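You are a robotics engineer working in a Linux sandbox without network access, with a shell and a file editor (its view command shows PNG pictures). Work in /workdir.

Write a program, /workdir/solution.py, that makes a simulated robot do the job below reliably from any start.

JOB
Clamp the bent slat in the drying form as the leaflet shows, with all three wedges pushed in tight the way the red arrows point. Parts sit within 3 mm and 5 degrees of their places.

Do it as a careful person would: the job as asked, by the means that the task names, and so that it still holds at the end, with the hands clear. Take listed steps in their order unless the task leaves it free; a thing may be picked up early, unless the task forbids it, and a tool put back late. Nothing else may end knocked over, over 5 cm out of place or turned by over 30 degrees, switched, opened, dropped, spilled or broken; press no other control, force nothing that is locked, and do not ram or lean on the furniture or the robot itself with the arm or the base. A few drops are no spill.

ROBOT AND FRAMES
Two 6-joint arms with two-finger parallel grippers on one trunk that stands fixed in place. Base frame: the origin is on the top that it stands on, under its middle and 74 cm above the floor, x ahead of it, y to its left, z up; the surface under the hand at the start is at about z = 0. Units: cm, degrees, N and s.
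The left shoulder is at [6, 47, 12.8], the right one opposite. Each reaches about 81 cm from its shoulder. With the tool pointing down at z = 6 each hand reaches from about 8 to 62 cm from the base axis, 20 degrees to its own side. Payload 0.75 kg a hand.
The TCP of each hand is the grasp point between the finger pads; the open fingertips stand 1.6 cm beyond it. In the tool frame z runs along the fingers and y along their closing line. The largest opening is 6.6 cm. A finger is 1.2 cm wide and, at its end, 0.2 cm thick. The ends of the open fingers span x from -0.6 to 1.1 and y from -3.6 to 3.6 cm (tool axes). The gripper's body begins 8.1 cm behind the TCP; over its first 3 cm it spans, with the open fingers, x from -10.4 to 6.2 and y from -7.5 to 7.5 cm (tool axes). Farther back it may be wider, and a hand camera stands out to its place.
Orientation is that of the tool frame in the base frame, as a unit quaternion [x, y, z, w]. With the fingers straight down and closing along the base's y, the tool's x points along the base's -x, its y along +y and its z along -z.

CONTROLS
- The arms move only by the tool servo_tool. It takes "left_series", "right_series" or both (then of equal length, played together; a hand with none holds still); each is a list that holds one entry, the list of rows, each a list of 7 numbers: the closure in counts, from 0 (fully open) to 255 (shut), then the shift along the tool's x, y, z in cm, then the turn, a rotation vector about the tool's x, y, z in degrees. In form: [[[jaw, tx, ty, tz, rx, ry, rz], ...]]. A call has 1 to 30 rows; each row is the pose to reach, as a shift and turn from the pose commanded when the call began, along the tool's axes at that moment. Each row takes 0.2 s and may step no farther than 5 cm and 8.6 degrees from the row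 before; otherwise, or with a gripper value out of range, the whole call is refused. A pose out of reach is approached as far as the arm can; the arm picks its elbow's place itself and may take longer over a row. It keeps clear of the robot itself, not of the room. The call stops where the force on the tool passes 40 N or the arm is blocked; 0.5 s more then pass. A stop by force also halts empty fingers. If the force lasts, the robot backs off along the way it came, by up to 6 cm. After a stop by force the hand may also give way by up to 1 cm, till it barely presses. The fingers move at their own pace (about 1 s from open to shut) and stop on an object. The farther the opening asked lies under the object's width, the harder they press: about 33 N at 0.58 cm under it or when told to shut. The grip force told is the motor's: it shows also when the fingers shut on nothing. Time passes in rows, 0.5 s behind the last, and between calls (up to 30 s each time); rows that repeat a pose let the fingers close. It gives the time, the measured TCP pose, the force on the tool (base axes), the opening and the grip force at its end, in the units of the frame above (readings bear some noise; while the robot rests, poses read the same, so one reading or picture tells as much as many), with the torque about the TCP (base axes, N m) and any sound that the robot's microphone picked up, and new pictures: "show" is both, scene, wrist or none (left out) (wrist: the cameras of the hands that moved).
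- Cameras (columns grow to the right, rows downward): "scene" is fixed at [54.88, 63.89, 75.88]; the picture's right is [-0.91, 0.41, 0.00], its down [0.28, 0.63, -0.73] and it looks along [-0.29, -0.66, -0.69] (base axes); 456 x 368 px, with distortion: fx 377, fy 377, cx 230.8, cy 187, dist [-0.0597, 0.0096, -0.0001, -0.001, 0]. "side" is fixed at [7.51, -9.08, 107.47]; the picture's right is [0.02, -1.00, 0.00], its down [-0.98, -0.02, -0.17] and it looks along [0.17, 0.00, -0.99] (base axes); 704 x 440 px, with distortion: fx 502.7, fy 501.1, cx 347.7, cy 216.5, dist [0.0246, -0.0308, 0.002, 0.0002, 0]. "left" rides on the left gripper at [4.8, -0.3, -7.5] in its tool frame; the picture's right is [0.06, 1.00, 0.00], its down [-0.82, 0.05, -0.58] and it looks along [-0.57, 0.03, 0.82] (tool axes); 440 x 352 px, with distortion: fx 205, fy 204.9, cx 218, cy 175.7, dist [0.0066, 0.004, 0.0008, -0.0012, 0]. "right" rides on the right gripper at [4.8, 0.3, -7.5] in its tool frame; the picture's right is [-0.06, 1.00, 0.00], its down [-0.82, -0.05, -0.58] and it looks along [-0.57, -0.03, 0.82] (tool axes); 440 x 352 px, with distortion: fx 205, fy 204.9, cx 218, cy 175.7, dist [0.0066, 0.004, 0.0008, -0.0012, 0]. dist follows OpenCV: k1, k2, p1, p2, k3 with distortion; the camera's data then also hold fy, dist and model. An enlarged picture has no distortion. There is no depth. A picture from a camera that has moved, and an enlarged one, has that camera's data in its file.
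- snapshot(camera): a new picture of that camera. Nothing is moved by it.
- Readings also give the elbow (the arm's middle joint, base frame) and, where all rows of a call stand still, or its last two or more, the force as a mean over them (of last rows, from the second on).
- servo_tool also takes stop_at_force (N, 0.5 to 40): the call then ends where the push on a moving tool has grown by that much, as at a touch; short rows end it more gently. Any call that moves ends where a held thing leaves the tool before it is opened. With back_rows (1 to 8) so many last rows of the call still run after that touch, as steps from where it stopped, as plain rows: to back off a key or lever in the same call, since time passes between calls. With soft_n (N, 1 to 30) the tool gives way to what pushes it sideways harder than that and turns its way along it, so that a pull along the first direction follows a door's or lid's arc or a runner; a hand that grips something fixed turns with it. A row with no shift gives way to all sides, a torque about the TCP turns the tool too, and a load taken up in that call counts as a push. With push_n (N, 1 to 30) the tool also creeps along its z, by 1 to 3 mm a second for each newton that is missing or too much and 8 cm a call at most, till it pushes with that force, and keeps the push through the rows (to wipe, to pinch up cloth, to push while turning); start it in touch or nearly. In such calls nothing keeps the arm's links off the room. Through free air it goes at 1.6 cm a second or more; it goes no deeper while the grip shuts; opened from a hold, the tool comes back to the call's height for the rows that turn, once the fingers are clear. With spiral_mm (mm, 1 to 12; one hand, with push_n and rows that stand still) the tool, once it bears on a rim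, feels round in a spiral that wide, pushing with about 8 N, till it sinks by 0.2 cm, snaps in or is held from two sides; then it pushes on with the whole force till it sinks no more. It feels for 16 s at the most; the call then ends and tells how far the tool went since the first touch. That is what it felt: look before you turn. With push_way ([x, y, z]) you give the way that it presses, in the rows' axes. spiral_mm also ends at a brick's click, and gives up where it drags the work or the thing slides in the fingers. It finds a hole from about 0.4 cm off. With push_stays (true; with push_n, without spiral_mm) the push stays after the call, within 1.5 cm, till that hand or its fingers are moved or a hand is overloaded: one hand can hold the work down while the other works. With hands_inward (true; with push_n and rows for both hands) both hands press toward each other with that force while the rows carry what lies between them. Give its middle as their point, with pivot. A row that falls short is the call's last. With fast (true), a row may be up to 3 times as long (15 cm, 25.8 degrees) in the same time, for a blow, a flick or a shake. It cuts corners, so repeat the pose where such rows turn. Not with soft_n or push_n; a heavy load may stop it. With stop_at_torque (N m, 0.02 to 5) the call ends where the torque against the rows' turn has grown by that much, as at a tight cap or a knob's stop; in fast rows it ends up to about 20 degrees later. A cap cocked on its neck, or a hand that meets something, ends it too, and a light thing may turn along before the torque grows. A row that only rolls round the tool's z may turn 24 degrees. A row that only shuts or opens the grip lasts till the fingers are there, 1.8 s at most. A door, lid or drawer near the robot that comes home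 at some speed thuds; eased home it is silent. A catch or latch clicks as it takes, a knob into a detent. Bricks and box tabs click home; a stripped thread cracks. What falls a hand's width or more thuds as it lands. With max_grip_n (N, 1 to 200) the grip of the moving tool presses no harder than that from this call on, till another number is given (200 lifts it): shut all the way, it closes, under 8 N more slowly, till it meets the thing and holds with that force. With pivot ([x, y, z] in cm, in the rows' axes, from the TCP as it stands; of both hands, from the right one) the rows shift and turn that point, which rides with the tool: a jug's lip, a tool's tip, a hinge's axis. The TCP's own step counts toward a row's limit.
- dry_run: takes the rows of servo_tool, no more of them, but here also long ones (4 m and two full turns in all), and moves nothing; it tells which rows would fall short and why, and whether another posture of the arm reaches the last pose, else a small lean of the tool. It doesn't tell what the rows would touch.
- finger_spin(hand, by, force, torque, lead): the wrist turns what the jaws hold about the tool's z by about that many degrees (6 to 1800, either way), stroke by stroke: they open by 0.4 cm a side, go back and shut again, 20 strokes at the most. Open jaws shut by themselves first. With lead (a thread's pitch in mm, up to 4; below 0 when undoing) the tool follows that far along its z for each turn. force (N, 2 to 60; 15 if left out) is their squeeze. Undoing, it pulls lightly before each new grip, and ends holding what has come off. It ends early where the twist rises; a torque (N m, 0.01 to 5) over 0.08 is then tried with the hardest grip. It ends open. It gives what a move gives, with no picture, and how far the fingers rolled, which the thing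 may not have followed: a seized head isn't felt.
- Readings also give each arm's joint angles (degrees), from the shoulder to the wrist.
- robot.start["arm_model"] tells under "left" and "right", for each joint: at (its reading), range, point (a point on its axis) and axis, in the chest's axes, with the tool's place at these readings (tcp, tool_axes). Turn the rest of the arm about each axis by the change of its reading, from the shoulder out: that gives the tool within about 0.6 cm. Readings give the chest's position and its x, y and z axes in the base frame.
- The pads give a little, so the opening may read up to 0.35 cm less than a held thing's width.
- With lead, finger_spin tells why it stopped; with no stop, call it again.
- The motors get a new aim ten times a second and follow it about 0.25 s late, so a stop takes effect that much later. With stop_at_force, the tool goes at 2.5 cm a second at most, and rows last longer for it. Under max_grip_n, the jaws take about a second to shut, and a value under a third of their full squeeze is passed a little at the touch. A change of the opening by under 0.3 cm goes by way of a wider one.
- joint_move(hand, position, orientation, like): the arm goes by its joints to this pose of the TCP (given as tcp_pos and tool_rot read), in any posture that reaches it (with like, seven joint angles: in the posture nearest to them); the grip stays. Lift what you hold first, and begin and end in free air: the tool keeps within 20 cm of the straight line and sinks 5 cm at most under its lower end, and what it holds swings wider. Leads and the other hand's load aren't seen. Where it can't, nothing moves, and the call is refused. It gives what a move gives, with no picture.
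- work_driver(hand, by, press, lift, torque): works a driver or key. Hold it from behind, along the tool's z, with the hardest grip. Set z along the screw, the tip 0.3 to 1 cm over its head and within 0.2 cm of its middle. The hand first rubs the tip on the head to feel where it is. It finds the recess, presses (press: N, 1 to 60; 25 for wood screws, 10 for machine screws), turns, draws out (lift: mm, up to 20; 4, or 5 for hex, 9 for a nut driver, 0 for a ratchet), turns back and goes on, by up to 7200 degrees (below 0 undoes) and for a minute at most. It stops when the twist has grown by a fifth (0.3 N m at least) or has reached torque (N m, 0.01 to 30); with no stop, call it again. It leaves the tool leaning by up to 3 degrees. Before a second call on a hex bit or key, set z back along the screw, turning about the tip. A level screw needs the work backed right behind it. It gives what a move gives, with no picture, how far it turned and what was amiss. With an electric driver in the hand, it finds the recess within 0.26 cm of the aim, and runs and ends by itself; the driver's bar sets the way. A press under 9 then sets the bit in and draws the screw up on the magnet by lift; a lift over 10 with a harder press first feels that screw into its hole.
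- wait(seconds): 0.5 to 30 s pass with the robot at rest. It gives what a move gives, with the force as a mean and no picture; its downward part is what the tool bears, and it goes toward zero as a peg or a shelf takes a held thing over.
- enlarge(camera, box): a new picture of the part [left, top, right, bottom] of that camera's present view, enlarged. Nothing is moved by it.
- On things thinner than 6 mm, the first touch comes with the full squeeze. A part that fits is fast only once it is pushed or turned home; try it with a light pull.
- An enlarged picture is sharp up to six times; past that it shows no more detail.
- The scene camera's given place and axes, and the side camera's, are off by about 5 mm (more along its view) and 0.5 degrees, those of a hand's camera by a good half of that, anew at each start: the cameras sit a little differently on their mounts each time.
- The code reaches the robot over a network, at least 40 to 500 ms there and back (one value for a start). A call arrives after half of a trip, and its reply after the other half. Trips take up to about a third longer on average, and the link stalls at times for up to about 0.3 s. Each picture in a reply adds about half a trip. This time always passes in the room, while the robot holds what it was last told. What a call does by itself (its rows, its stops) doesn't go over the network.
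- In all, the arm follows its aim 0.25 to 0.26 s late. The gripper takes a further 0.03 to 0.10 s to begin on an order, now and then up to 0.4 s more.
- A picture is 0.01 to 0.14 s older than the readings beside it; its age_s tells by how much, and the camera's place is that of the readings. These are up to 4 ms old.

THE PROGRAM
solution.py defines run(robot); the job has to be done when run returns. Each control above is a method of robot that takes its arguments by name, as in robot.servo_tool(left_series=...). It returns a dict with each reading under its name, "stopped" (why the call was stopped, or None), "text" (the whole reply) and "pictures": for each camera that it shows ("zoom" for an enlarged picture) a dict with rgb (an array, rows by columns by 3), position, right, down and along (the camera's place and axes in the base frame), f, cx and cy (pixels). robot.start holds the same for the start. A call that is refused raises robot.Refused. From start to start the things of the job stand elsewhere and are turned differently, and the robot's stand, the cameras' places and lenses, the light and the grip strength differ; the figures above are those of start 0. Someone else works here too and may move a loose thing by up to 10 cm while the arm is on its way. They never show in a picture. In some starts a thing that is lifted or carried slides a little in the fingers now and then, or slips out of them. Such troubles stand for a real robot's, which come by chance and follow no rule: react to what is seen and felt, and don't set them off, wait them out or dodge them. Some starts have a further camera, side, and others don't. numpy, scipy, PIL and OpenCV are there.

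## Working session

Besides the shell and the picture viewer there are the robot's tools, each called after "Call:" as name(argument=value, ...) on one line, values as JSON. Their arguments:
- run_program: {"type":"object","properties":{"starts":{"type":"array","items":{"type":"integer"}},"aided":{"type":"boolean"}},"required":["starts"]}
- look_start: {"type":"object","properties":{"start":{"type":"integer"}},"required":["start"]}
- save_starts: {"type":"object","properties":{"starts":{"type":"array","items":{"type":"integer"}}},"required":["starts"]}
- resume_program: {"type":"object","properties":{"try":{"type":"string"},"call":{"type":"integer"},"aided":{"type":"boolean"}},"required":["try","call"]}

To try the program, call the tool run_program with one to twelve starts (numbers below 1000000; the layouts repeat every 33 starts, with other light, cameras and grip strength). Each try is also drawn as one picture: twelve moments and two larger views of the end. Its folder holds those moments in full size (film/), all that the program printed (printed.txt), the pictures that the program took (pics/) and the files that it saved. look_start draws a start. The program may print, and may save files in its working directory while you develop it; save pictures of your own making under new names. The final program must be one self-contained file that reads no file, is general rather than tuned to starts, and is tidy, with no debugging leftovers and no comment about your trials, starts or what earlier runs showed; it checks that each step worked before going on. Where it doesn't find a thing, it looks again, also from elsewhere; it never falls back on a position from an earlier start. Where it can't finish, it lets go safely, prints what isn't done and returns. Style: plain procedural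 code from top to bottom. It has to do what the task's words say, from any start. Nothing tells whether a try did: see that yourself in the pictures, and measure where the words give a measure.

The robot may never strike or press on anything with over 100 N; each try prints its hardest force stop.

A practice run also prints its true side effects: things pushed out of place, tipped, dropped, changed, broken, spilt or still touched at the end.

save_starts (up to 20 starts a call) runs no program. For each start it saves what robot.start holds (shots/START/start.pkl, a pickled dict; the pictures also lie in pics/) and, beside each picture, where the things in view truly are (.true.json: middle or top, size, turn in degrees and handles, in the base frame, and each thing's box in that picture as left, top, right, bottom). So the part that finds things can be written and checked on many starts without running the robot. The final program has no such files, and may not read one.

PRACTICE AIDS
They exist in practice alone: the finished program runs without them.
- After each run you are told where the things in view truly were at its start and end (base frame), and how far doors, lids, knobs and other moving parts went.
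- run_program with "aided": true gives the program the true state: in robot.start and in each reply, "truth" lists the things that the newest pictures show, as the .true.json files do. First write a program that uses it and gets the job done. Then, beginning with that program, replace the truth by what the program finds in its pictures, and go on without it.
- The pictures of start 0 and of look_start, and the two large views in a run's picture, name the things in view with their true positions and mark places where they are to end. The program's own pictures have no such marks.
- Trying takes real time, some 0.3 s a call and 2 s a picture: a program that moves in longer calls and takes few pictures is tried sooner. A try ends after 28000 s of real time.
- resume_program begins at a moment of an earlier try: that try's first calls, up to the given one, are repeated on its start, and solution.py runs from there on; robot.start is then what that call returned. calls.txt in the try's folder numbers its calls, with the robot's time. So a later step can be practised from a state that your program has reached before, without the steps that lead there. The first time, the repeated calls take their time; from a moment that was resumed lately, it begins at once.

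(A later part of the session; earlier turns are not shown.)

```bash
cd /workdir && cat src/50_planning.py src/60_handling.py src/90_run.py
```

```text
# ---------------------------------------------------------------- choosing grips and postures
# A grip is the tool's pose in the part's frame, with the part's width between the fingers.

def make_grip(axes, tip, width, cost=0.0):
    return {"pose": pose(axes, np.array(tip) - axes @ FINGERTIP), "width": width, "cost": cost}


def dog_grip(tilt):
    """Grips that have the camera look along the dog cost more, since they show little of it and hide the hole."""
    axes = pointing_down(0, tilt)
    tip = axes[:, 2] * 0.6 + [0, 0, 1.7 if abs(tilt) < 60 else 0.9]
    return make_grip(axes, tip, 2 * DOG_RADIUS, 4 * np.exp(-((tilt - 25) / 22) ** 2))


def top_grips(yaws, tilts, tip, width):
    return [make_grip(pointing_down(yaw, tilt), tip, width) for yaw in yaws for tilt in tilts]


GRIPS = {
    "slat": top_grips((90, 270), range(-35, 36, 7), (0, 0, SLAT_HEIGHT / 2 - 2.2), 1.2),
    "block": top_grips((90, 270), range(-35, 36, 7), (0, 0, BLOCK_HEIGHT / 2 - 1.9), 2.0),
    "stand": [grip for x in (0, -3.5, 3.5, -6.5, 6.5) for grip in top_grips((0, 180), (-20, 0, 20), (x, 0, 0), 3.6)],
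    "wedge": top_grips((0, 180), range(-48, 49, 8), (-1.7, 0, WEDGE_HEIGHT / 2 - 0.95), 2.12)
    + [make_grip(axes, axes[:, 2] * 0.25 - [1.5, 0, 0], WEDGE_HEIGHT)
       for axes in (rot_x(-90) @ pointing_down(yaw, tilt) for yaw in (0, 180) for tilt in range(-48, 49, 16))],
    "dog": [dog_grip(side * tilt) for tilt in (12, 24, 36, 45, 54, 70, 90, 110, 135) for side in (1, -1)] + [dog_grip(0), dog_grip(180)],
}
SYMMETRIES = {"slat": [np.eye(4)], "block": [np.eye(4)], "stand": [np.eye(4)], "wedge": [np.eye(4), pose(rot_x(180))],
              "dog": [pose(rot_z(angle)) for angle in range(0, 360, 15)]}


def above(tool, height, back=0.0):
    return shift(0, 0, height) @ tool @ shift(0, 0, -back)


def clearing_height(kind, placed, tool):
    """How far the tool must rise for its fingertips to clear the part that they grip."""
    top = apply(placed, SHAPES[kind]["edges"][:, :3])[:, 2].max()
    return min(top - apply(tool, FINGERTIP)[2] + 1.0, 5.5)


def posture_cost(hand, tool):
    """Grows near the joints' limits, at long reach, near the other arm and near poses that have failed."""
    margin = joint_margin(hand, tool)
    if margin < 2:
        return np.inf
    reach = norm(apply(tool, [0, 0, -HAND_LENGTH]) - SHOULDER[hand])
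    crowding = max(0, 28 - norm(tool[:2, 3] - parking_pose(OTHER[hand])[:2, 3]))
    failed = sum(side == hand and norm(untwist(inv(other) @ tool) / [9, 9, 9, 25, 25, 25]) < 1 for side, other in WORLD["shunned"])
    return 0.12 * max(0, 14 - margin) + (max(0, reach - 49) / 6.5) ** 2 + 0.5 * crowding + 6 * failed


def room_cost(hand, tool, width, things, handled=()):
    """Grows as the fingers come near other things, or the rest of the arm near anything."""
    balls = arm_balls(hand, tool, width)
    fingers = balls_clearance(balls[balls[:, 3] == 0], things)
    body = balls_clearance(balls[balls[:, 3] > 0], [*things, *handled])
    return np.inf if fingers < 0.03 or body < 0.7 else 5 * max(0, 0.6 - fingers) + 1.2 * max(0, 2.5 - body)


def stances(kind, placed, things, margins, only=None):
    """For each hand and grip, the best way to hold a part at a pose: cost, tool pose, part's pose and opening."""
    best, part = {}, {"kind": kind, "pose": placed}
    for hand, (number, grip) in itertools.product(SHOULDER, enumerate(GRIPS[kind])):
        options = []
        for twin in (placed @ symmetry for symmetry in SYMMETRIES[kind]) if only is None or (hand, number) in only else ():
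            tool = twin @ grip["pose"]
            if abs(tool[2, 1]) < 0.15 and tool[2, 2] < -0.55:
                cost = posture_cost(hand, tool) + 7 * (1 + tool[2, 2]) + grip["cost"] / 2
                if cost < np.inf:
                    high = above(tool, clearing_height(kind, placed, tool), 4)
                    options.append((cost + 0.5 * posture_cost(hand, high), tool, twin, high))
        for cost, tool, twin, high in sorted(options, key=lambda option: option[0]):
            if cost >= best.get((hand, number), [np.inf])[0]:
                break
            for extra, margin in enumerate(margins):
                width = min(grip["width"] + margin, FULL_OPENING)
                total = cost + 1.5 * extra + room_cost(hand, tool, width, things, [part])
                if total < best.get((hand, number), [np.inf])[0] and room_cost(hand, high, width, things) < np.inf:
                    best[hand, number] = (total, tool, twin, width)
    return best


def pair_up(picks, puts):
    """The cheapest hand and grip that serve both to pick a part up and to put it down."""
    plans = [{"cost": picks[key][0] + puts[key][0], "hand": key[0], "grip": key[1], "from": picks[key][2],
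              "opening": picks[key][3], "to": puts[key][2]} for key in picks if key in puts]
    return min(plans, key=lambda plan: plan["cost"], default={"cost": np.inf})


def free_spots(thing, count):
    """Open places on the table to set a part down on, within easy reach of an arm."""
    size = 16 if thing["kind"] in BANDS else 7
    spots = np.array([[x, y, 3.0] for x in range(12, 50, 3) for y in range(-48, 49, 3)])
    feet = np.min([norm(spots[:, :2] - shoulder[:2], axis=1) for shoulder in SHOULDER.values()], axis=0)
    room = np.min([distance_to(other, spots, 20) for other in obstacles([thing])] + [feet - 11, norm(spots[:, :2], axis=1) - 6], axis=0)
    merit = np.minimum(room - size, 3) - 0.04 * norm(spots - thing["pose"][:3, 3], axis=1) - 0.1 * abs(feet - 33)
    merit[room < size - 2.5] = -np.inf
    chosen = []
    while len(chosen) < count and merit.max() > -np.inf:
        chosen.append(spots[merit.argmax()])
        merit[norm(spots - chosen[-1], axis=1) < 13] = -np.inf
    return chosen


def interim_poses(thing):
    """Stable poses in which a part may be set down to be gripped anew."""
    kind, upright = thing["kind"], thing["pose"][2, 2] > 0.97
    rests = [np.eye(3)] if upright else {"dog": [rot_y(90)], "wedge": [np.eye(3), rot_y(-90)]}.get(kind, [])
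    for spot, axes in itertools.product(free_spots(thing, 4), rests):
        for yaw in range(0, 360, 360 if kind == "dog" and upright else 45):
            yield set_down(kind, pose(rot_z(yaw) @ axes, spot)[None])[0]


def plan_carry(thing, goal, by_way=True):
    """How to bring a part to its goal; where one grip won't do it well, the plan leads to an interim pose."""
    kind, things = thing["kind"], obstacles([thing])
    picks, puts = stances(kind, thing["pose"], things, (1.6, 0.7)), stances(kind, goal, things, (0.7,))
    plan = {**pair_up(picks, puts), "final": True}
    if plan["cost"] > 14 and by_way and picks and puts:
        for interim in interim_poses(thing):
            holds = stances(kind, interim, things, (1.6,), {*picks, *puts})
            first, second = pair_up(picks, holds), pair_up(holds, puts)
            if first["cost"] + second["cost"] + 6 < plan["cost"]:
                plan = {**first, "cost": first["cost"] + second["cost"] + 6, "final": False}
    return plan


def plan_push(thing, spot, direction, length, hands):
    """Hand and tool pose with the shut fingertips leading at a spot, to push along a level direction."""
    things, options = obstacles([thing]), []
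    for hand, (yaw, lead), more, lean in itertools.product(hands, ((180, 16), (0, 25), (90, 29), (270, 29)), (0, 8), (0, -15, 15, -30, 30)):
        axes = rot_z(bearing(direction)) @ rot_x(lean) @ rot_y(-lead - more) @ pointing_down(yaw)
        front = {180: [0.86, 0, 0], 0: [-0.12, 0, 0], 90: [0.37, -0.15, 0], 270: [0.37, 0.15, 0]}[yaw]
        tool = pose(axes, spot - axes @ (np.array(front) + [0, 0, FINGERTIP[2]]))
        stroke = [shift(direction * reach) @ tool for reach in (-0.6, length)]
        cost = sum(posture_cost(hand, end) for end in (*stroke, above(stroke[0], 5))) / 2 + 7 * (1 + tool[2, 2])
        options.append((cost + 0.004 * abs(way_state(hand, tool)[3] - way_state(hand, tool_pose(hand))[3])
                        + 1.5 * (hand != hands[0]), hand, tool, stroke))
    best = (np.inf, None, None)
    for cost, hand, tool, stroke in sorted(options, key=lambda option: option[0]):
        if cost < best[0]:
            cost += max(room_cost(hand, end, 0, things, [thing]) for end in stroke)
            best = min(best, (cost, hand, tool), key=lambda option: option[0])
    if best[0] == np.inf:
        raise Trouble(f"no hand has room to push the {thing['kind']}")
    return best[1:]


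def plan_look(points, distance, hands, unlike=(), skip=()):
    """Hand and tool pose whose camera shows points from a distance, from another side than the poses unlike."""
    options, things, spot = [], obstacles(), (points.min(0) + points.max(0)) / 2
    for hand, yaw, tilt in itertools.product(hands, range(0, 360, 20), (-20, 0, 18)):
        axes, view = pointing_down(yaw, tilt), WORLD["first_views"][hand]
        eye = spot - axes @ [-0.31, 0, 0.95] * distance
        tool = pose(axes, eye - axes @ CAMERA)
        cost = posture_cost(hand, tool) + 0.02 * abs(tilt - 8) + 2 * (hand != hands[0])
        if cost < np.inf:
            pixels = project(view, apply(inv(view["camera"]) @ view["tool"] @ inv(tool), points))
            cost += 10 * np.mean(sample(255 - view["mask"], pixels) < 255)
            cost += 0.004 * abs(way_state(hand, tool)[3] - way_state(hand, tool_pose(hand))[3])
            cost += sum(max(0, 5 - norm(untwist(inv(other) @ tool)[3:]) / 20) for other in unlike)
            options.append((cost, hand, tool, eye))
    best = (np.inf, None, None)
    for cost, hand, tool, eye in sorted(options, key=lambda option: option[0]):
        if cost < best[0] and balls_clearance(arm_balls(hand, tool, FULL_OPENING), things) > 2.5:
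            hits = np.min([first_hit(thing, eye, points - eye) for thing in obstacles(skip)], axis=0)
            best = min(best, (cost + 6 * np.mean(hits < 1 - 0.6 / distance), hand, tool), key=lambda option: option[0])
    if best[0] == np.inf:
        raise Trouble("no camera can be brought to look there")
    return best[1:]


# ---------------------------------------------------------------- keeping track of the parts

SURVEY = {"right": [(16, -20, 29, 70, 15), (18, -24, 29, 130, 5), (25, -33, 30, 30, 12), (24, -52, 30, -20, 10),
                    (38, -46, 30, 0, 0), (42, -32, 30, 0, 0), (38, -17, 29, 10, 0)],
          "left": [(36, 12, 29, -20, 0), (40, 32, 30, 0, 0), (24, 36, 30, -10, 10), (20, 18, 29, -50, 15)]}


def take_over(hand):
    """Gets the other arm out of this one's way."""
    park(OTHER[hand])


def nearest_hands(spot):
    return sorted(SHOULDER, key=lambda hand: norm(tool_pose(hand)[:2, 3] - spot[:2]))


def patch_around(spot, radius):
    return np.c_[circle(spot[:2], radius, 8), np.full(8, spot[2])]


def look_at(points, distance, unlike=(), skip=()):
    hand, tool = plan_look(points, distance, nearest_hands(points.mean(0)), unlike, skip)
    take_over(hand)
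    set_jaw(hand, FULL_OPENING)
    travel(hand, tool)
    return look(hand)


def survey(hand):
    take_over(hand)
    set_jaw(hand, FULL_OPENING)
    views = [look_from(hand, pose(pointing_down(yaw, tilt), position)) for *position, yaw, tilt in SURVEY[hand]]
    return [view for view in views if view]


def others_than(thing):
    return [other for other in WORLD["things"] if other is not thing and not any(other is held for held in WORLD["held"].values())]


def look_for(thing, radius=14, tries=3):
    """Seeks a part around where it was last known, from one side after another; tells whether it was found."""
    views, spot = [], thing["pose"][:3, 3] * [1, 1, 0]
    spot[2] = support_height(spot) + 1.5
    for _ in range(tries):
        views.append(look_at(patch_around(spot, radius / 2), 36 if thing["kind"] in BANDS else 29,
                             [view["tool"] for view in views], [thing]))
        found = search(views, thing["kind"], 1, spot, radius, others_than(thing)) if len(views) > 1 else []
        if found and found[0]["trust"] > 0.36:
            thing.update(found[0])
            return True
    return False


def take_stock(views):
    """Finds all parts that aren't in their places yet, with more looks at doubtful ones and for missing ones."""
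    spots = [np.array([x, y, 2.0]) for x, y in ((50, -14), (52, -38), (20, -52), (8, -12), (32, -27), (48, 6), (14, 8),
                                                (12, -30), (36, -52), (42, 38), (20, 26))]
    while True:
        WORLD["things"] = [thing for thing in WORLD["things"] if thing.get("settled") or thing["kind"] == "leaflet"]
        missing = []
        for kind, count in NEEDED.items():
            count -= sum(thing["kind"] == kind for thing in WORLD["things"])
            found = search(views, kind, count, known=WORLD["things"]) if count else []
            WORLD["things"] += found
            missing += [kind] * (count - len(found))
        for thing in [thing for thing in WORLD["things"] if thing.get("trust", 1) < 0.36 and not thing.get("settled")]:
            if not look_for(thing, 5, 2):
                WORLD["things"] = [other for other in WORLD["things"] if other is not thing]
                missing.append(thing["kind"])
        missing = [kind for kind in missing if kind != "stand"]
        if not missing:
            return
        if not spots:
            raise Trouble("not found: " + ", ".join(missing))
        for spot in spots[:6]:
            try:
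                views = views + [look_at(patch_around(spot, 5), 27)]
            except Trouble as trouble:
                print("a look was left out:", trouble)
        spots = spots[6:]


def find_again(thing):
    if not look_for(thing):
        take_stock(survey("right") + survey("left"))


def lies_as_known(views, thing, reach):
    """Refines a part's pose from near views; false where it isn't there."""
    placed, share = measure(views, thing, [0.5, 0.5, 0.15, thing["loose"], thing["loose"], 4], reach)
    merit, area = rate_poses(evidence(views, thing["kind"], (), placed[:3, 3], 15), thing["kind"], placed[None])
    there = share > 0.75 or share > 0.45 and merit[0] > 0.05 * area[0]
    if there:
        thing["pose"] = placed
    return there


def corners_of(thing):
    edges = SHAPES[thing["kind"]]["edges"]
    return apply(thing["pose"], edges[::len(edges) // 40, :3])


def with_close_up(view, thing):
    close = None if thing["kind"] in BANDS else look_closely(view, corners_of(thing))
    return [close or view]


def align_on_form(view):
    """Sets a view's drift by the form that it shows, and gives it."""
    to_camera, form = inv(camera_pose(view)), form_pose()
    numbers, _, share, found = fit_edges(
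        [view], "form", SHAPES["form"]["edges"], lambda trial, _: to_camera @ form @ twist(trial),
        np.zeros(6), np.diag(np.square([0.3, 0.3, 0.15, 0.2, 0.2, 0.4])), 0.5, WORLD["things"])
    if share > 0.55 and found > 25:
        view["drift"] = form @ twist(numbers) @ inv(form)
    return view["drift"]


# ---------------------------------------------------------------- picking up and putting down

def pick_up(thing, plan):
    """Grips and lifts a part; false where it turns out to lie otherwise than the plan assumes."""
    hand, grip, kind = plan["hand"], GRIPS[thing["kind"]][plan["grip"]], thing["kind"]
    twin, planned = inv(thing["pose"]) @ plan["from"], thing["pose"]
    height = clearing_height(kind, planned, plan["from"] @ grip["pose"])
    take_over(hand)
    set_jaw(hand, FULL_OPENING if room_cost(hand, above(plan["from"] @ grip["pose"], height, 4), FULL_OPENING, obstacles()) < 1 else plan["opening"])
    travel(hand, above(plan["from"] @ grip["pose"], height, 4))
    if not lies_as_known(with_close_up(look(hand), thing), thing, 0.9):
        find_again(thing)
        return False
    change = untwist(inv(planned) @ thing["pose"])
    if norm(change[:3]) > 1.5 or norm(change[3:]) > 12:
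        return False
    set_jaw(hand, plan["opening"])
    move(hand, above(thing["pose"] @ twin @ grip["pose"], height))
    if not lies_as_known(with_close_up(look(hand), thing), thing, 0.4):
        move(hand, above(tool_pose(hand), 4))
        find_again(thing)
        return False
    tool = thing["pose"] @ twin @ grip["pose"]
    settle(hand, above(tool, height), 0.15)
    if move(hand, tool, 1.2)["stopped"] or settle(hand, tool, 0.12, tries=4) > 0.5:
        WORLD["shunned"].append((hand, tool))
        raise Trouble(f"the fingers don't get round the {kind}")
    offset = untwist(inv(tool_pose(hand)) @ tool)
    set_jaw(hand, 0)
    thing["pose"] = thing["pose"] @ twin
    thing["in_hand"] = twist(offset * [1, 0, 1, 0, 1, 0]) @ inv(grip["pose"])
    thing["width"], thing["settled"], WORLD["held"][hand] = grip["width"], False, thing
    check_hold(hand)
    move(hand, above(tool_pose(hand), 3.5), 1.5)
    check_hold(hand)
    return True


def check_hold(hand):
    thing = WORLD["held"][hand]
    if not -0.75 < opening(hand) - thing["width"] < 0.5:
        raise Trouble(f"the {thing['kind']} isn't in the fingers")


def measure_in_hand(hand, reach=0.8):
    """Sees how the part now sits in the fingers; gives the view."""
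    thing, view = WORLD["held"][hand], look(hand)
    check_hold(hand)
    start, tip = thing["in_hand"], shift(FINGERTIP)
    thing["pose"] = tool_pose(hand) @ start
    views = with_close_up(view, thing)
    numbers, _, share, found = fit_edges(
        views, thing["kind"], SHAPES[thing["kind"]]["edges"],
        lambda trial, seen: tool_in_camera(seen, WORLD["calibration"]) @ tip @ twist(trial) @ inv(tip) @ start,
        np.zeros(6), np.diag(np.square([0.3, 0.06, 0.3, 2, 4, 2])), reach)
    if share < 0.4 or found < 15:
        raise Trouble(f"the {thing['kind']} can't be made out in the hand")
    thing["in_hand"] = tip @ twist(numbers) @ inv(tip) @ start
    thing["pose"] = tool_pose(hand) @ thing["in_hand"]
    return view


def tool_for(hand, placed):
    return placed @ inv(WORLD["held"][hand]["in_hand"])


def carry_over(hand, placed, height):
    """Brings the held part over a pose, and corrects for how it sits in the hand and how the form is seen."""
    travel(hand, above(tool_for(hand, placed), height))
    drift = align_on_form(measure_in_hand(hand))
    move(hand, above(tool_for(hand, drift @ placed), height))
    return drift


def lower(hand, placed, tolerance, point=(0, 0, 0)):
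    """Moves the held part to a pose in free air, exact to a tolerance at one of its points."""
    tool = tool_for(hand, placed)
    if move(hand, tool, 1.2)["stopped"]:
        raise Trouble(f"the {WORLD['held'][hand]['kind']} met something on its way down")
    settle(hand, tool, tolerance, apply(WORLD["held"][hand]["in_hand"], point))
    check_hold(hand)


def let_go(hand):
    """Opens the fingers a little and draws them up and off."""
    thing = WORLD["held"].pop(hand)
    thing["pose"], thing["loose"] = tool_pose(hand) @ thing["in_hand"], 1.0
    set_jaw(hand, thing["width"] + 0.7)
    tool = tool_pose(hand)
    height = clearing_height(thing["kind"], thing["pose"], tool)
    drive(hand, straight(tool, above(tool, height), 1.2) + straight(above(tool, height), above(tool, height, 4), 2))


def set_aside(hand, placed):
    carry_over(hand, placed, 3.5)
    lower(hand, above(placed, 0.5), 0.2)
    move(hand, above(tool_for(hand, placed), -0.15), 0.6)
    let_go(hand)


def press(hand, direction, force, rows=10, **options):
    """Lets the tool creep along a direction till it pushes with a force."""
    way = tool_pose(hand)[:3, :3].T @ direction
    return send(hand, [WORLD["arms"][hand]["command"]] * rows, push_n=force, push_way=[float(part) for part in way], **options)


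def push(thing, point, direction, length, force):
    """Pushes with shut fingertips on a point of a part, by a length or till it bears with a force; gives the way made."""
    spot = apply(thing["pose"], point)
    hand, tool = plan_push(thing, spot, direction, length, nearest_hands(spot))
    behind = shift(-0.6 * direction) @ tool
    over = above(behind, clearing_height(thing["kind"], thing["pose"], behind))
    take_over(hand)
    set_jaw(hand, 0)
    travel(hand, over)
    settle(hand, over, 0.2)
    if move(hand, behind, 1.2)["stopped"] or settle(hand, behind, 0.15, tries=3) > 0.6:
        raise Trouble(f"the fingers don't get behind the {thing['kind']}")
    move(hand, shift(-0.3 * direction) @ tool)
    strokes = np.linspace(-0.3, length, int(np.clip(length / 0.12, 6, 29)))[1:]
    stopped = drive(hand, [shift(stroke * direction) @ tool for stroke in strokes], stop_at_force=force)["stopped"]
    went = (apply(tool_pose(hand), FINGERTIP) - apply(tool, FINGERTIP)) @ direction
    thing["pose"] = shift(max(went, 0) * direction) @ thing["pose"]
    behind = shift((went - 0.6) * direction) @ tool
    move(hand, behind, 1.0)
    move(hand, above(behind, 6))
    return stopped


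# ---------------------------------------------------------------- the job
# Places are given in the form's frame. A station is one hole with its arrow, dog and wedge.

SET_DOWN_GAP = {"slat": 1.6, "block": 3.1}
WEDGE_ANGLE = np.degrees(np.arctan(0.1))


def place_of(kind, station=None):
    if kind == "slat":
        return shift(ARC_CENTRE - np.mean(SLAT_RADII), 0, BOARD_TOP + SLAT_HEIGHT / 2)
    if kind == "block":
        return shift(ARC_CENTRE - np.mean(BLOCK_RADII), 0, BOARD_TOP + BLOCK_HEIGHT / 2)
    if kind == "dog":
        return shift(*HOLES[station], BOARD_TOP - PIN_LENGTH + DOG_LENGTH / 2)
    return wedge_place(station, 0, 0)


def wedge_place(station, short, gap):
    """A wedge with one face along the block, that far short of tight and that far off the block."""
    face = station_frame(STATIONS[station], BLOCK_RADII[1] + gap, BOARD_TOP + WEDGE_HEIGHT / 2)
    return face @ shift(0.5 - short, 0.875, 0) @ pose(rot_z(-WEDGE_ANGLE))


def first_place(kind, station):
    """Where a part is let go of, before it is pushed home."""
    if kind in BANDS:
        return shift(-SET_DOWN_GAP[kind], 0, 0) @ place_of(kind)
    return place_of(kind, station) if kind == "dog" else wedge_place(station, 2.0, 0.19)


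def fetch(kind, goal):
    """Picks up the handiest loose part of a kind with a grip that suits the goal; gives hand and goal for that grip."""
    for _ in range(7):
        loose = [thing for thing in WORLD["things"] if thing["kind"] == kind and not thing.get("settled")]
        plans = [(plan_carry(thing, goal, False), thing) for thing in loose]
        if min(plan["cost"] for plan, _ in plans) > 14:
            plans = [(plan_carry(thing, goal), thing) for thing in loose]
        plan, thing = min(plans, key=lambda entry: entry[0]["cost"])
        if plan["cost"] == np.inf:
            raise Trouble(f"there is no way to grip the {kind} and bring it to its place")
        if pick_up(thing, plan):
            if plan["final"]:
                return plan["hand"], plan["to"]
            set_aside(plan["hand"], plan["to"])
    raise Trouble(f"the {kind} can't be picked up")


def misplacement(thing, station):
    """A part's shift and turn from its place, in that place's axes."""
    return untwist(inv(form_pose() @ place_of(thing["kind"], station)) @ thing["pose"])


def inspect(thing, station):
    """Looks at a part on the form and gives its misplacement."""
    view = look_at(corners_of(thing), 25 if thing["kind"] in BANDS else 20, skip=[thing])
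    align_on_form(view)
    thing["loose"] = 0.5 if thing["kind"] in BANDS else 2.0
    if not lies_as_known(with_close_up(view, thing), thing, 0.7):
        raise Trouble(f"the {thing['kind']} isn't seen where it was put")
    return misplacement(thing, station)


def lay_band(kind):
    """Stands the slat or the block on the board and pushes it against what is behind it."""
    hand, goal = fetch(kind, form_pose() @ first_place(kind, None))
    thing = WORLD["held"][hand]
    goal = carry_over(hand, goal, 4.5) @ goal
    lower(hand, above(goal, 0.7), 0.1)
    move(hand, above(tool_for(hand, goal), -0.2), 0.6)
    let_go(hand)
    error = inspect(thing, None)
    point = [-thing["width"] / 2, 0, 1.3 - (SLAT_HEIGHT if kind == "slat" else BLOCK_HEIGHT) / 2]
    way = (apply(form_pose() @ place_of(kind), point) - apply(thing["pose"], point)) * [1, 1, 0]
    push(thing, point, unit(way), norm(way) + 0.35, 12)
    thing["pose"] = form_pose() @ place_of(kind)
    error = inspect(thing, None)
    thing["settled"] = True


def set_dog(station):
    hand, goal = fetch("dog", form_pose() @ first_place("dog", station))
    thing, tip = WORLD["held"][hand], (0, 0, -DOG_LENGTH / 2)
    drift = carry_over(hand, goal, PIN_LENGTH + 3.5)
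    move(hand, above(tool_for(hand, drift @ goal), PIN_LENGTH + 2.0))
    goal = align_on_form(measure_in_hand(hand, 0.3)) @ goal
    for height in (1.4, 0.9, 0.4, -0.2, -0.8, -1.3):
        move(hand, above(tool_for(hand, goal), PIN_LENGTH + height), 0.4)
        say('    glide', height, apply(tool_pose(hand) @ thing["in_hand"], tip) - apply(above(goal, PIN_LENGTH + height), tip))
    let_go(hand)
    thing["pose"] = form_pose() @ place_of("dog", station)
    error = inspect(thing, station)
    thing["settled"] = True


def drive_wedge(thing, station, force):
    error = inspect(thing, station)
    direction = (form_pose() @ place_of("wedge", station))[:3, 0]
    push(thing, [-3.2, 0, -0.2], direction, max(-error[0], 0) + force / 6, force)


def set_wedge(station):
    hand, goal = fetch("wedge", form_pose() @ first_place("wedge", station))
    thing, tip = WORLD["held"][hand], (3.2, 0, 0)
    turn = inv(form_pose() @ first_place("wedge", station)) @ goal
    entry = form_pose() @ wedge_place(station, 4.4, 0.42) @ turn
    drift = carry_over(hand, entry, 4.5)
    lower(hand, above(drift @ entry, 3.5), 0.1, tip)
    lower(hand, above(drift @ entry, 0.3), 0.12, tip)
    move(hand, above(tool_for(hand, drift @ goal), 0.2), 0.6)
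    move(hand, above(tool_for(hand, drift @ goal), -0.1), 0.6)
    let_go(hand)
    drive_wedge(thing, station, 8)
    thing["settled"] = True
    return thing


def begin(robot):
    WORLD.clear()
    WORLD.update(robot=robot, reply=robot.start, things=[], held={}, shunned=[], form_found=False, wall=np.inf,
                 calibration=np.r_[30.0, -5.0, np.zeros(26)], covariance=np.diag(CALIBRATION_SPREAD ** 2),
                 table_colours={hand: [] for hand in SHOULDER},
                 arms={hand: {"command": read_pose(hand, robot.start), "bias": np.zeros(6), "jaw": FULL_OPENING, "in_step": False}
                       for hand in SHOULDER})
    WORLD["first_views"] = {hand: make_view(hand, robot.start["pictures"][hand], robot.start) for hand in SHOULDER}


def get_bearings():
    """Calibrates both arms on the form, and finds the leaflet and the parts."""
    views = []
    for hand in ("right", "left"):
        take_over(hand)
        views += calibrate(hand)[:1]
        views += survey(hand)
        if hand == "right":
            WORLD["things"].append(find_leaflet(views))
            WORLD["wall"] = apply(WORLD["things"][0]["pose"], [LEAFLET_DEPTH + 2, 0, 0])[0]
        for view in views:
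            if view["hand"] == hand:
                calibrate_on_form(view)
    take_stock(views)


def do_job():
    get_bearings()
    lay_band("slat")
    lay_band("block")
    for station in range(3):
        set_dog(station)
    wedges = [set_wedge(station) for station in range(3)]
    for station, wedge in enumerate(wedges):
        drive_wedge(wedge, station, 18)
    for station, wedge in enumerate(wedges):
        inspect(wedge, station)
    park("right")
    park("left")
```

```bash
cd /workdir && cat dev/hook.py dev/t_job.py dev/t_force.py dev/build.sh dev/o.sh dev/off.py; ls runs
```

```text
# ======== development hooks
import pickle, sys, time, traceback, functools
np.set_printoptions(precision=2, suppress=True, linewidth=200)
OUT = open('out.txt', 'w')
def say(*a): print('%6.1f' % WORLD.get('reply', {}).get('time_s', 0), *a, file=OUT, flush=True)
def print(*a, _p=print, **k):
    if 'file' not in k: say('PRINT', *a)
    _p(*a, **k)
def dump(name, **kw):
    W = {k: v for k, v in WORLD.items() if k not in ('robot', 'reply', 'views', 'first_views')}
    W['reply'] = {k: v for k, v in WORLD['reply'].items() if k != 'pictures'}
    pickle.dump(dict(W=W, **kw), open(name + '.pkl', 'wb'))
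VIEWS, FITS = [], []
def brief(m): return '%s yaw %.1f tilt %.1f' % (m[:3, 3], bearing(m[:3, 0]), np.degrees(np.arccos(np.clip(abs(m[2, 2]), -1, 1))))
def wrapped(name, after=None, before=None):
    f = globals()[name]
    def g(*a, **k):
        c = before(*a, **k) if before else None
        t = time.process_time(); r = f(*a, **k); WORLD['cpu'] = time.process_time() - t
        if after: after(r, c, *a, **k)
        return r
    globals()[name] = g
def _mv(v, c, hand, picture, reply):
    v['id'] = len(VIEWS); VIEWS.append((hand, picture, {k: x for k, x in reply.items() if k != 'pictures'}))
wrapped('make_view', _mv)
def _fit(r, c, views, kind, edges, place, *a, **k):
    WORLD['fit'] = 'v%s share %.2f n %d' % ([v['id'] for v in views], r[2], r[3])
    if kind and len(views) < 3: FITS.append((kind, [(v['id'], place(r[0], v)) for v in views], r[2], r[3]))
wrapped('fit_edges', _fit)
wrapped('send', lambda r, c, hand, goals, **o: (r['stopped'] or o) and say('    send', hand, {k: v for k, v in o.items() if k != 'push_way'}, 'moved', tool_pose(hand)[:3, 3] - c, 'F', r[hand + '_contact_force'], (r['stopped'] or '')[:160], [l for l in r['text'].split('\n') if 'spiral' in l or 'sound' in l][:2]), lambda hand, *a, **k: tool_pose(hand)[:3, 3])
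wrapped('settle', lambda r, c, hand, goal, *a, **k: r > 0.15 and say('    settle', hand, 'left %.2f' % r, tool_pose(hand)[:3, 3] - goal[:3, 3], 'in %.1f s' % (WORLD['reply']['time_s'] - c)), lambda *a, **k: WORLD['reply']['time_s'])
wrapped('search', lambda r, c, views, kind, *a, **k: say('  search', kind, [v['id'] for v in views][:4], ['%s t%.2f' % (brief(t['pose']), t['trust']) for t in r], 'cpu %.1f' % WORLD['cpu']))
wrapped('plan_carry', lambda r, c, thing, *a: say('  plan', thing['kind'], thing['pose'][:3, 3], 'cost %.1f' % r['cost'], r.get('hand'), r.get('grip'), r.get('final'), 'cpu %.1f' % WORLD['cpu']))
wrapped('pick_up', lambda r, c, thing, plan: say(' pick', thing['kind'], r, 'opening', opening(plan['hand'])), lambda thing, plan: say(' PICK', thing['kind'], plan['hand'], brief(plan['from'] @ GRIPS[thing['kind']][plan['grip']]['pose']), '->', brief(plan['to'] @ GRIPS[thing['kind']][plan['grip']]['pose'])))
wrapped('lies_as_known', lambda r, c, views, thing, reach: say('   lies', thing['kind'], r, WORLD['fit'], 'change', untwist(inv(c) @ thing['pose'])), lambda views, thing, reach: thing['pose'])
wrapped('measure_in_hand', lambda r, c, hand, *a: say('   in hand', WORLD['fit'], 'change', untwist(shift(-FINGERTIP) @ WORLD['held'][hand]['in_hand'] @ inv(c) @ shift(FINGERTIP)), 'opening', opening(hand)), lambda hand, *a: WORLD['held'][hand]['in_hand'])
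wrapped('align_on_form', lambda r, c, view: say('   form', WORLD['fit'], untwist(inv(form_pose()) @ r @ form_pose())))
wrapped('inspect', lambda r, c, thing, station, *a: say(' ERROR', thing['kind'], station, r))
wrapped('plan_push', lambda r, c, thing, spot, d, length, *a, **k: say(' push', thing['kind'], r[0], brief(r[1]), 'length %.2f' % length))
wrapped('let_go', None, lambda hand: say(' let go', hand, brief(inv(form_pose()) @ tool_pose(hand) @ WORLD['held'][hand]['in_hand']), 'F', WORLD['reply'][hand + '_contact_force']))
LOG = []
wrapped('send', lambda r, c, hand, goals, **o: LOG.append(dict(hand=hand, cmd=inverse(hand, WORLD['arms'][hand]['command']), read=inverse(hand, read_pose(hand, r)), before=c, t=r['time_s'], ok=WORLD['arms'][hand]['in_step'] and not o, held=hand in WORLD['held'], path=np.array([inverse(hand, g) for g in goals]))), lambda hand, *a, **k: (inverse(hand, WORLD['arms'][hand]['command']), inverse(hand, read_pose(hand, WORLD['reply']))))
def guarded(robot, fn):
    try: fn(robot)
    except Exception as e: say('EXC', [(f.name, f.lineno) for f in traceback.extract_tb(e.__traceback__) if f.name != 'g'][2:]); print(repr(e)[:200])
    finally:
        say('form', WORLD['calibration'][:4], 'cpu %.0f' % time.process_time()); dump('end', views=VIEWS, fits=FITS, log=LOG, truth=robot.start.get('truth')); OUT.flush()
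def job(robot):
    begin(robot); do_job()
def run(robot): guarded(robot, job)
ST = 0
def job(robot):
    d = pickle.load(open('/workdir/runs/015_start6/end.pkl', 'rb'))
    WORLD.update(d['W']); WORLD.update(robot=robot, reply=robot.start, held={})
    WORLD['things'] = [t for t in WORLD['things'] if t['kind'] not in ('wedge', 'dog')]
    F = form_pose()
    dog = dict(kind='dog', pose=F @ place_of('dog', ST), loose=1.5); wedge = dict(kind='wedge', pose=F @ wedge_place(ST, 2.0, 0.19), loose=0.5); WORLD['things'] += [dog, wedge]
    hand = 'right'; arm = WORLD['arms'][hand]; arm['command'] = read_pose(hand, robot.start); arm['jaw'] = 0
    frame = F @ wedge_place(ST, 0.5, 0.05); direction = (F @ station_frame(STATIONS[ST], 30))[:3, 0]
    last = [apply(tool_pose(hand), FINGERTIP)]
    def show(tag):
        T = WORLD['reply'].get('truth', []); tip = apply(tool_pose(hand), FINGERTIP)
        wedge['pose'] = shift(direction * max(0, (tip - last[0]) @ direction)) @ wedge['pose']; last[0] = tip
        v = look(hand); align_on_form(v); lies_as_known(with_close_up(v, wedge), wedge, 0.5); lies_as_known(with_close_up(v, dog), dog, 0.3)
        say(tag, apply(inv(frame), tip), 'F', np.array(WORLD['reply'][hand + '_contact_force']) @ frame[:3, :3], 'W', untwist(inv(frame) @ wedge['pose']), 'D', (inv(frame) @ dog['pose'])[:2, 2] * 57.3,
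            [(t['centre'], t['yaw'], t.get('tilt')) for t in T if t['name'] in ('bench dog', 'wedge') and 5 < t['centre'][1] < 12])
    for k in range(14):
        r = send(hand, [shift(direction * s) @ arm['command'] for s in ((0.1, 0.15, 0.15) if k else (0.5, 1, 1.3, 1.3))], show='wrist'); show('push')
def run(robot): guarded(robot, job)
#!/bin/bash
cd /workdir; cat src/*.py > solution.py
if [ -n "$1" ]; then cat dev/hook.py dev/$1 >> solution.py; fi
cat src/*.py > dev/sol.py; python3 -m py_compile solution.py
#!/bin/bash
# o.sh run [from-time] : shows a run's log
d=$(ls -d /workdir/runs/$1* | tail -1); awk -v t=${2:-0} -v u=${3:-99999} '$1>=t && $1<=u' $d/out.txt | cut -c1-${W:-200}
import sys, pickle, json, importlib
sys.path.insert(0,'/workdir/dev')
import numpy as np, cv2
import sol as S
from sol import *
from mont import mont
np.set_printoptions(precision=2, suppress=True, linewidth=200)
def load(run, name='end'):
    d=pickle.load(open(f'/workdir/runs/{run}/{name}.pkl','rb'))
    WORLD.clear(); WORLD.update(d['W'])
    vs=[]
    for k,(hand,pic,rep) in enumerate(d['views']):
        v=make_view(hand,pic,rep); v['id']=k; v['pic']=pic; v['reply']=rep
        f=np.array([pic['f'],pic.get('fy',pic['f'])]); M=np.array([[f[0],0,pic['cx']],[0,f[1],pic['cy']],[0,0,1]])
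        v['rgb']=cv2.undistort(pic['rgb'],M,np.array(pic.get('dist',np.zeros(5)),float))
        vs.append(v)
    return d,vs
def bgr(v,sc=1):
    im=v['rgb'][...,::-1].copy()
    if sc!=1: im=cv2.resize(im,None,fx=sc,fy=sc,interpolation=cv2.INTER_CUBIC if sc>1 else cv2.INTER_AREA)
    cv2.putText(im,str(v['id']),(3,14),0,0.5,(0,255,255),1)
    return im
def draw(im,v,thing,sc=1,col=(0,255,0),others=()):
    placed=inv(camera_pose(v))@thing['pose']
    if 'edges' in SHAPES[thing['kind']]:
        e=visible_edges(v,placed,SHAPES[thing['kind']]['edges'],thing['kind'],others)
    else: e=SHAPES[thing['kind']]['skin']
    if not len(e): return
    p=apply(placed,e[:,:3]); p=p[p[:,2]>1]
    for u in project(v,p):
        if abs(u).max()<5000: cv2.circle(im,tuple(np.int32((u+0.5)*sc*16-8)),10,col,-1,cv2.LINE_AA,4)
KIND={'bent slat':'slat','curved clamping block':'block','bench dog':'dog','wedge':'wedge','dog stand':'stand','leaflet':'leaflet'}
def truth_things(T):
    out=[]
    for t in T:
        k=KIND.get(t['name']); c=np.array(t['centre'],float); y=t['yaw']
        if not k: continue
        if k=='slat': P=pose(rot_z(y+90),c)@shift(-1.64,0,0)
        if k=='block': P=pose(rot_z(y+90),c)@shift(-1.7,0,0)
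        if k=='wedge': P=pose(rot_z(y+180),c)
        if k=='stand': P=pose(rot_z(y+90),c)
        if k=='dog': P=pose(rot_z(y-90)@rot_y(t.get('tilt',0)),c)
        if k=='leaflet': P=pose(rot_z(y+90)@rot_x(90),[c[0],c[1],0])@shift(-9.65,0,0)
        out.append({'kind':k,'pose':P,'t':t})
    return out
001_start0
003_start0
004_start0
004_start8
005_start0
006_start0
007_start0
008_start1
008_start10
008_start11
008_start16
008_start2
008_start3
008_start4
008_start5
008_start6
008_start7
008_start8
008_start9
009_start8
010_start7
011_start7
012_start7
013_start7
014_start7
014_start8
014_start9
015_start6
015_start7
016_start6
017_start7
018_start6
```

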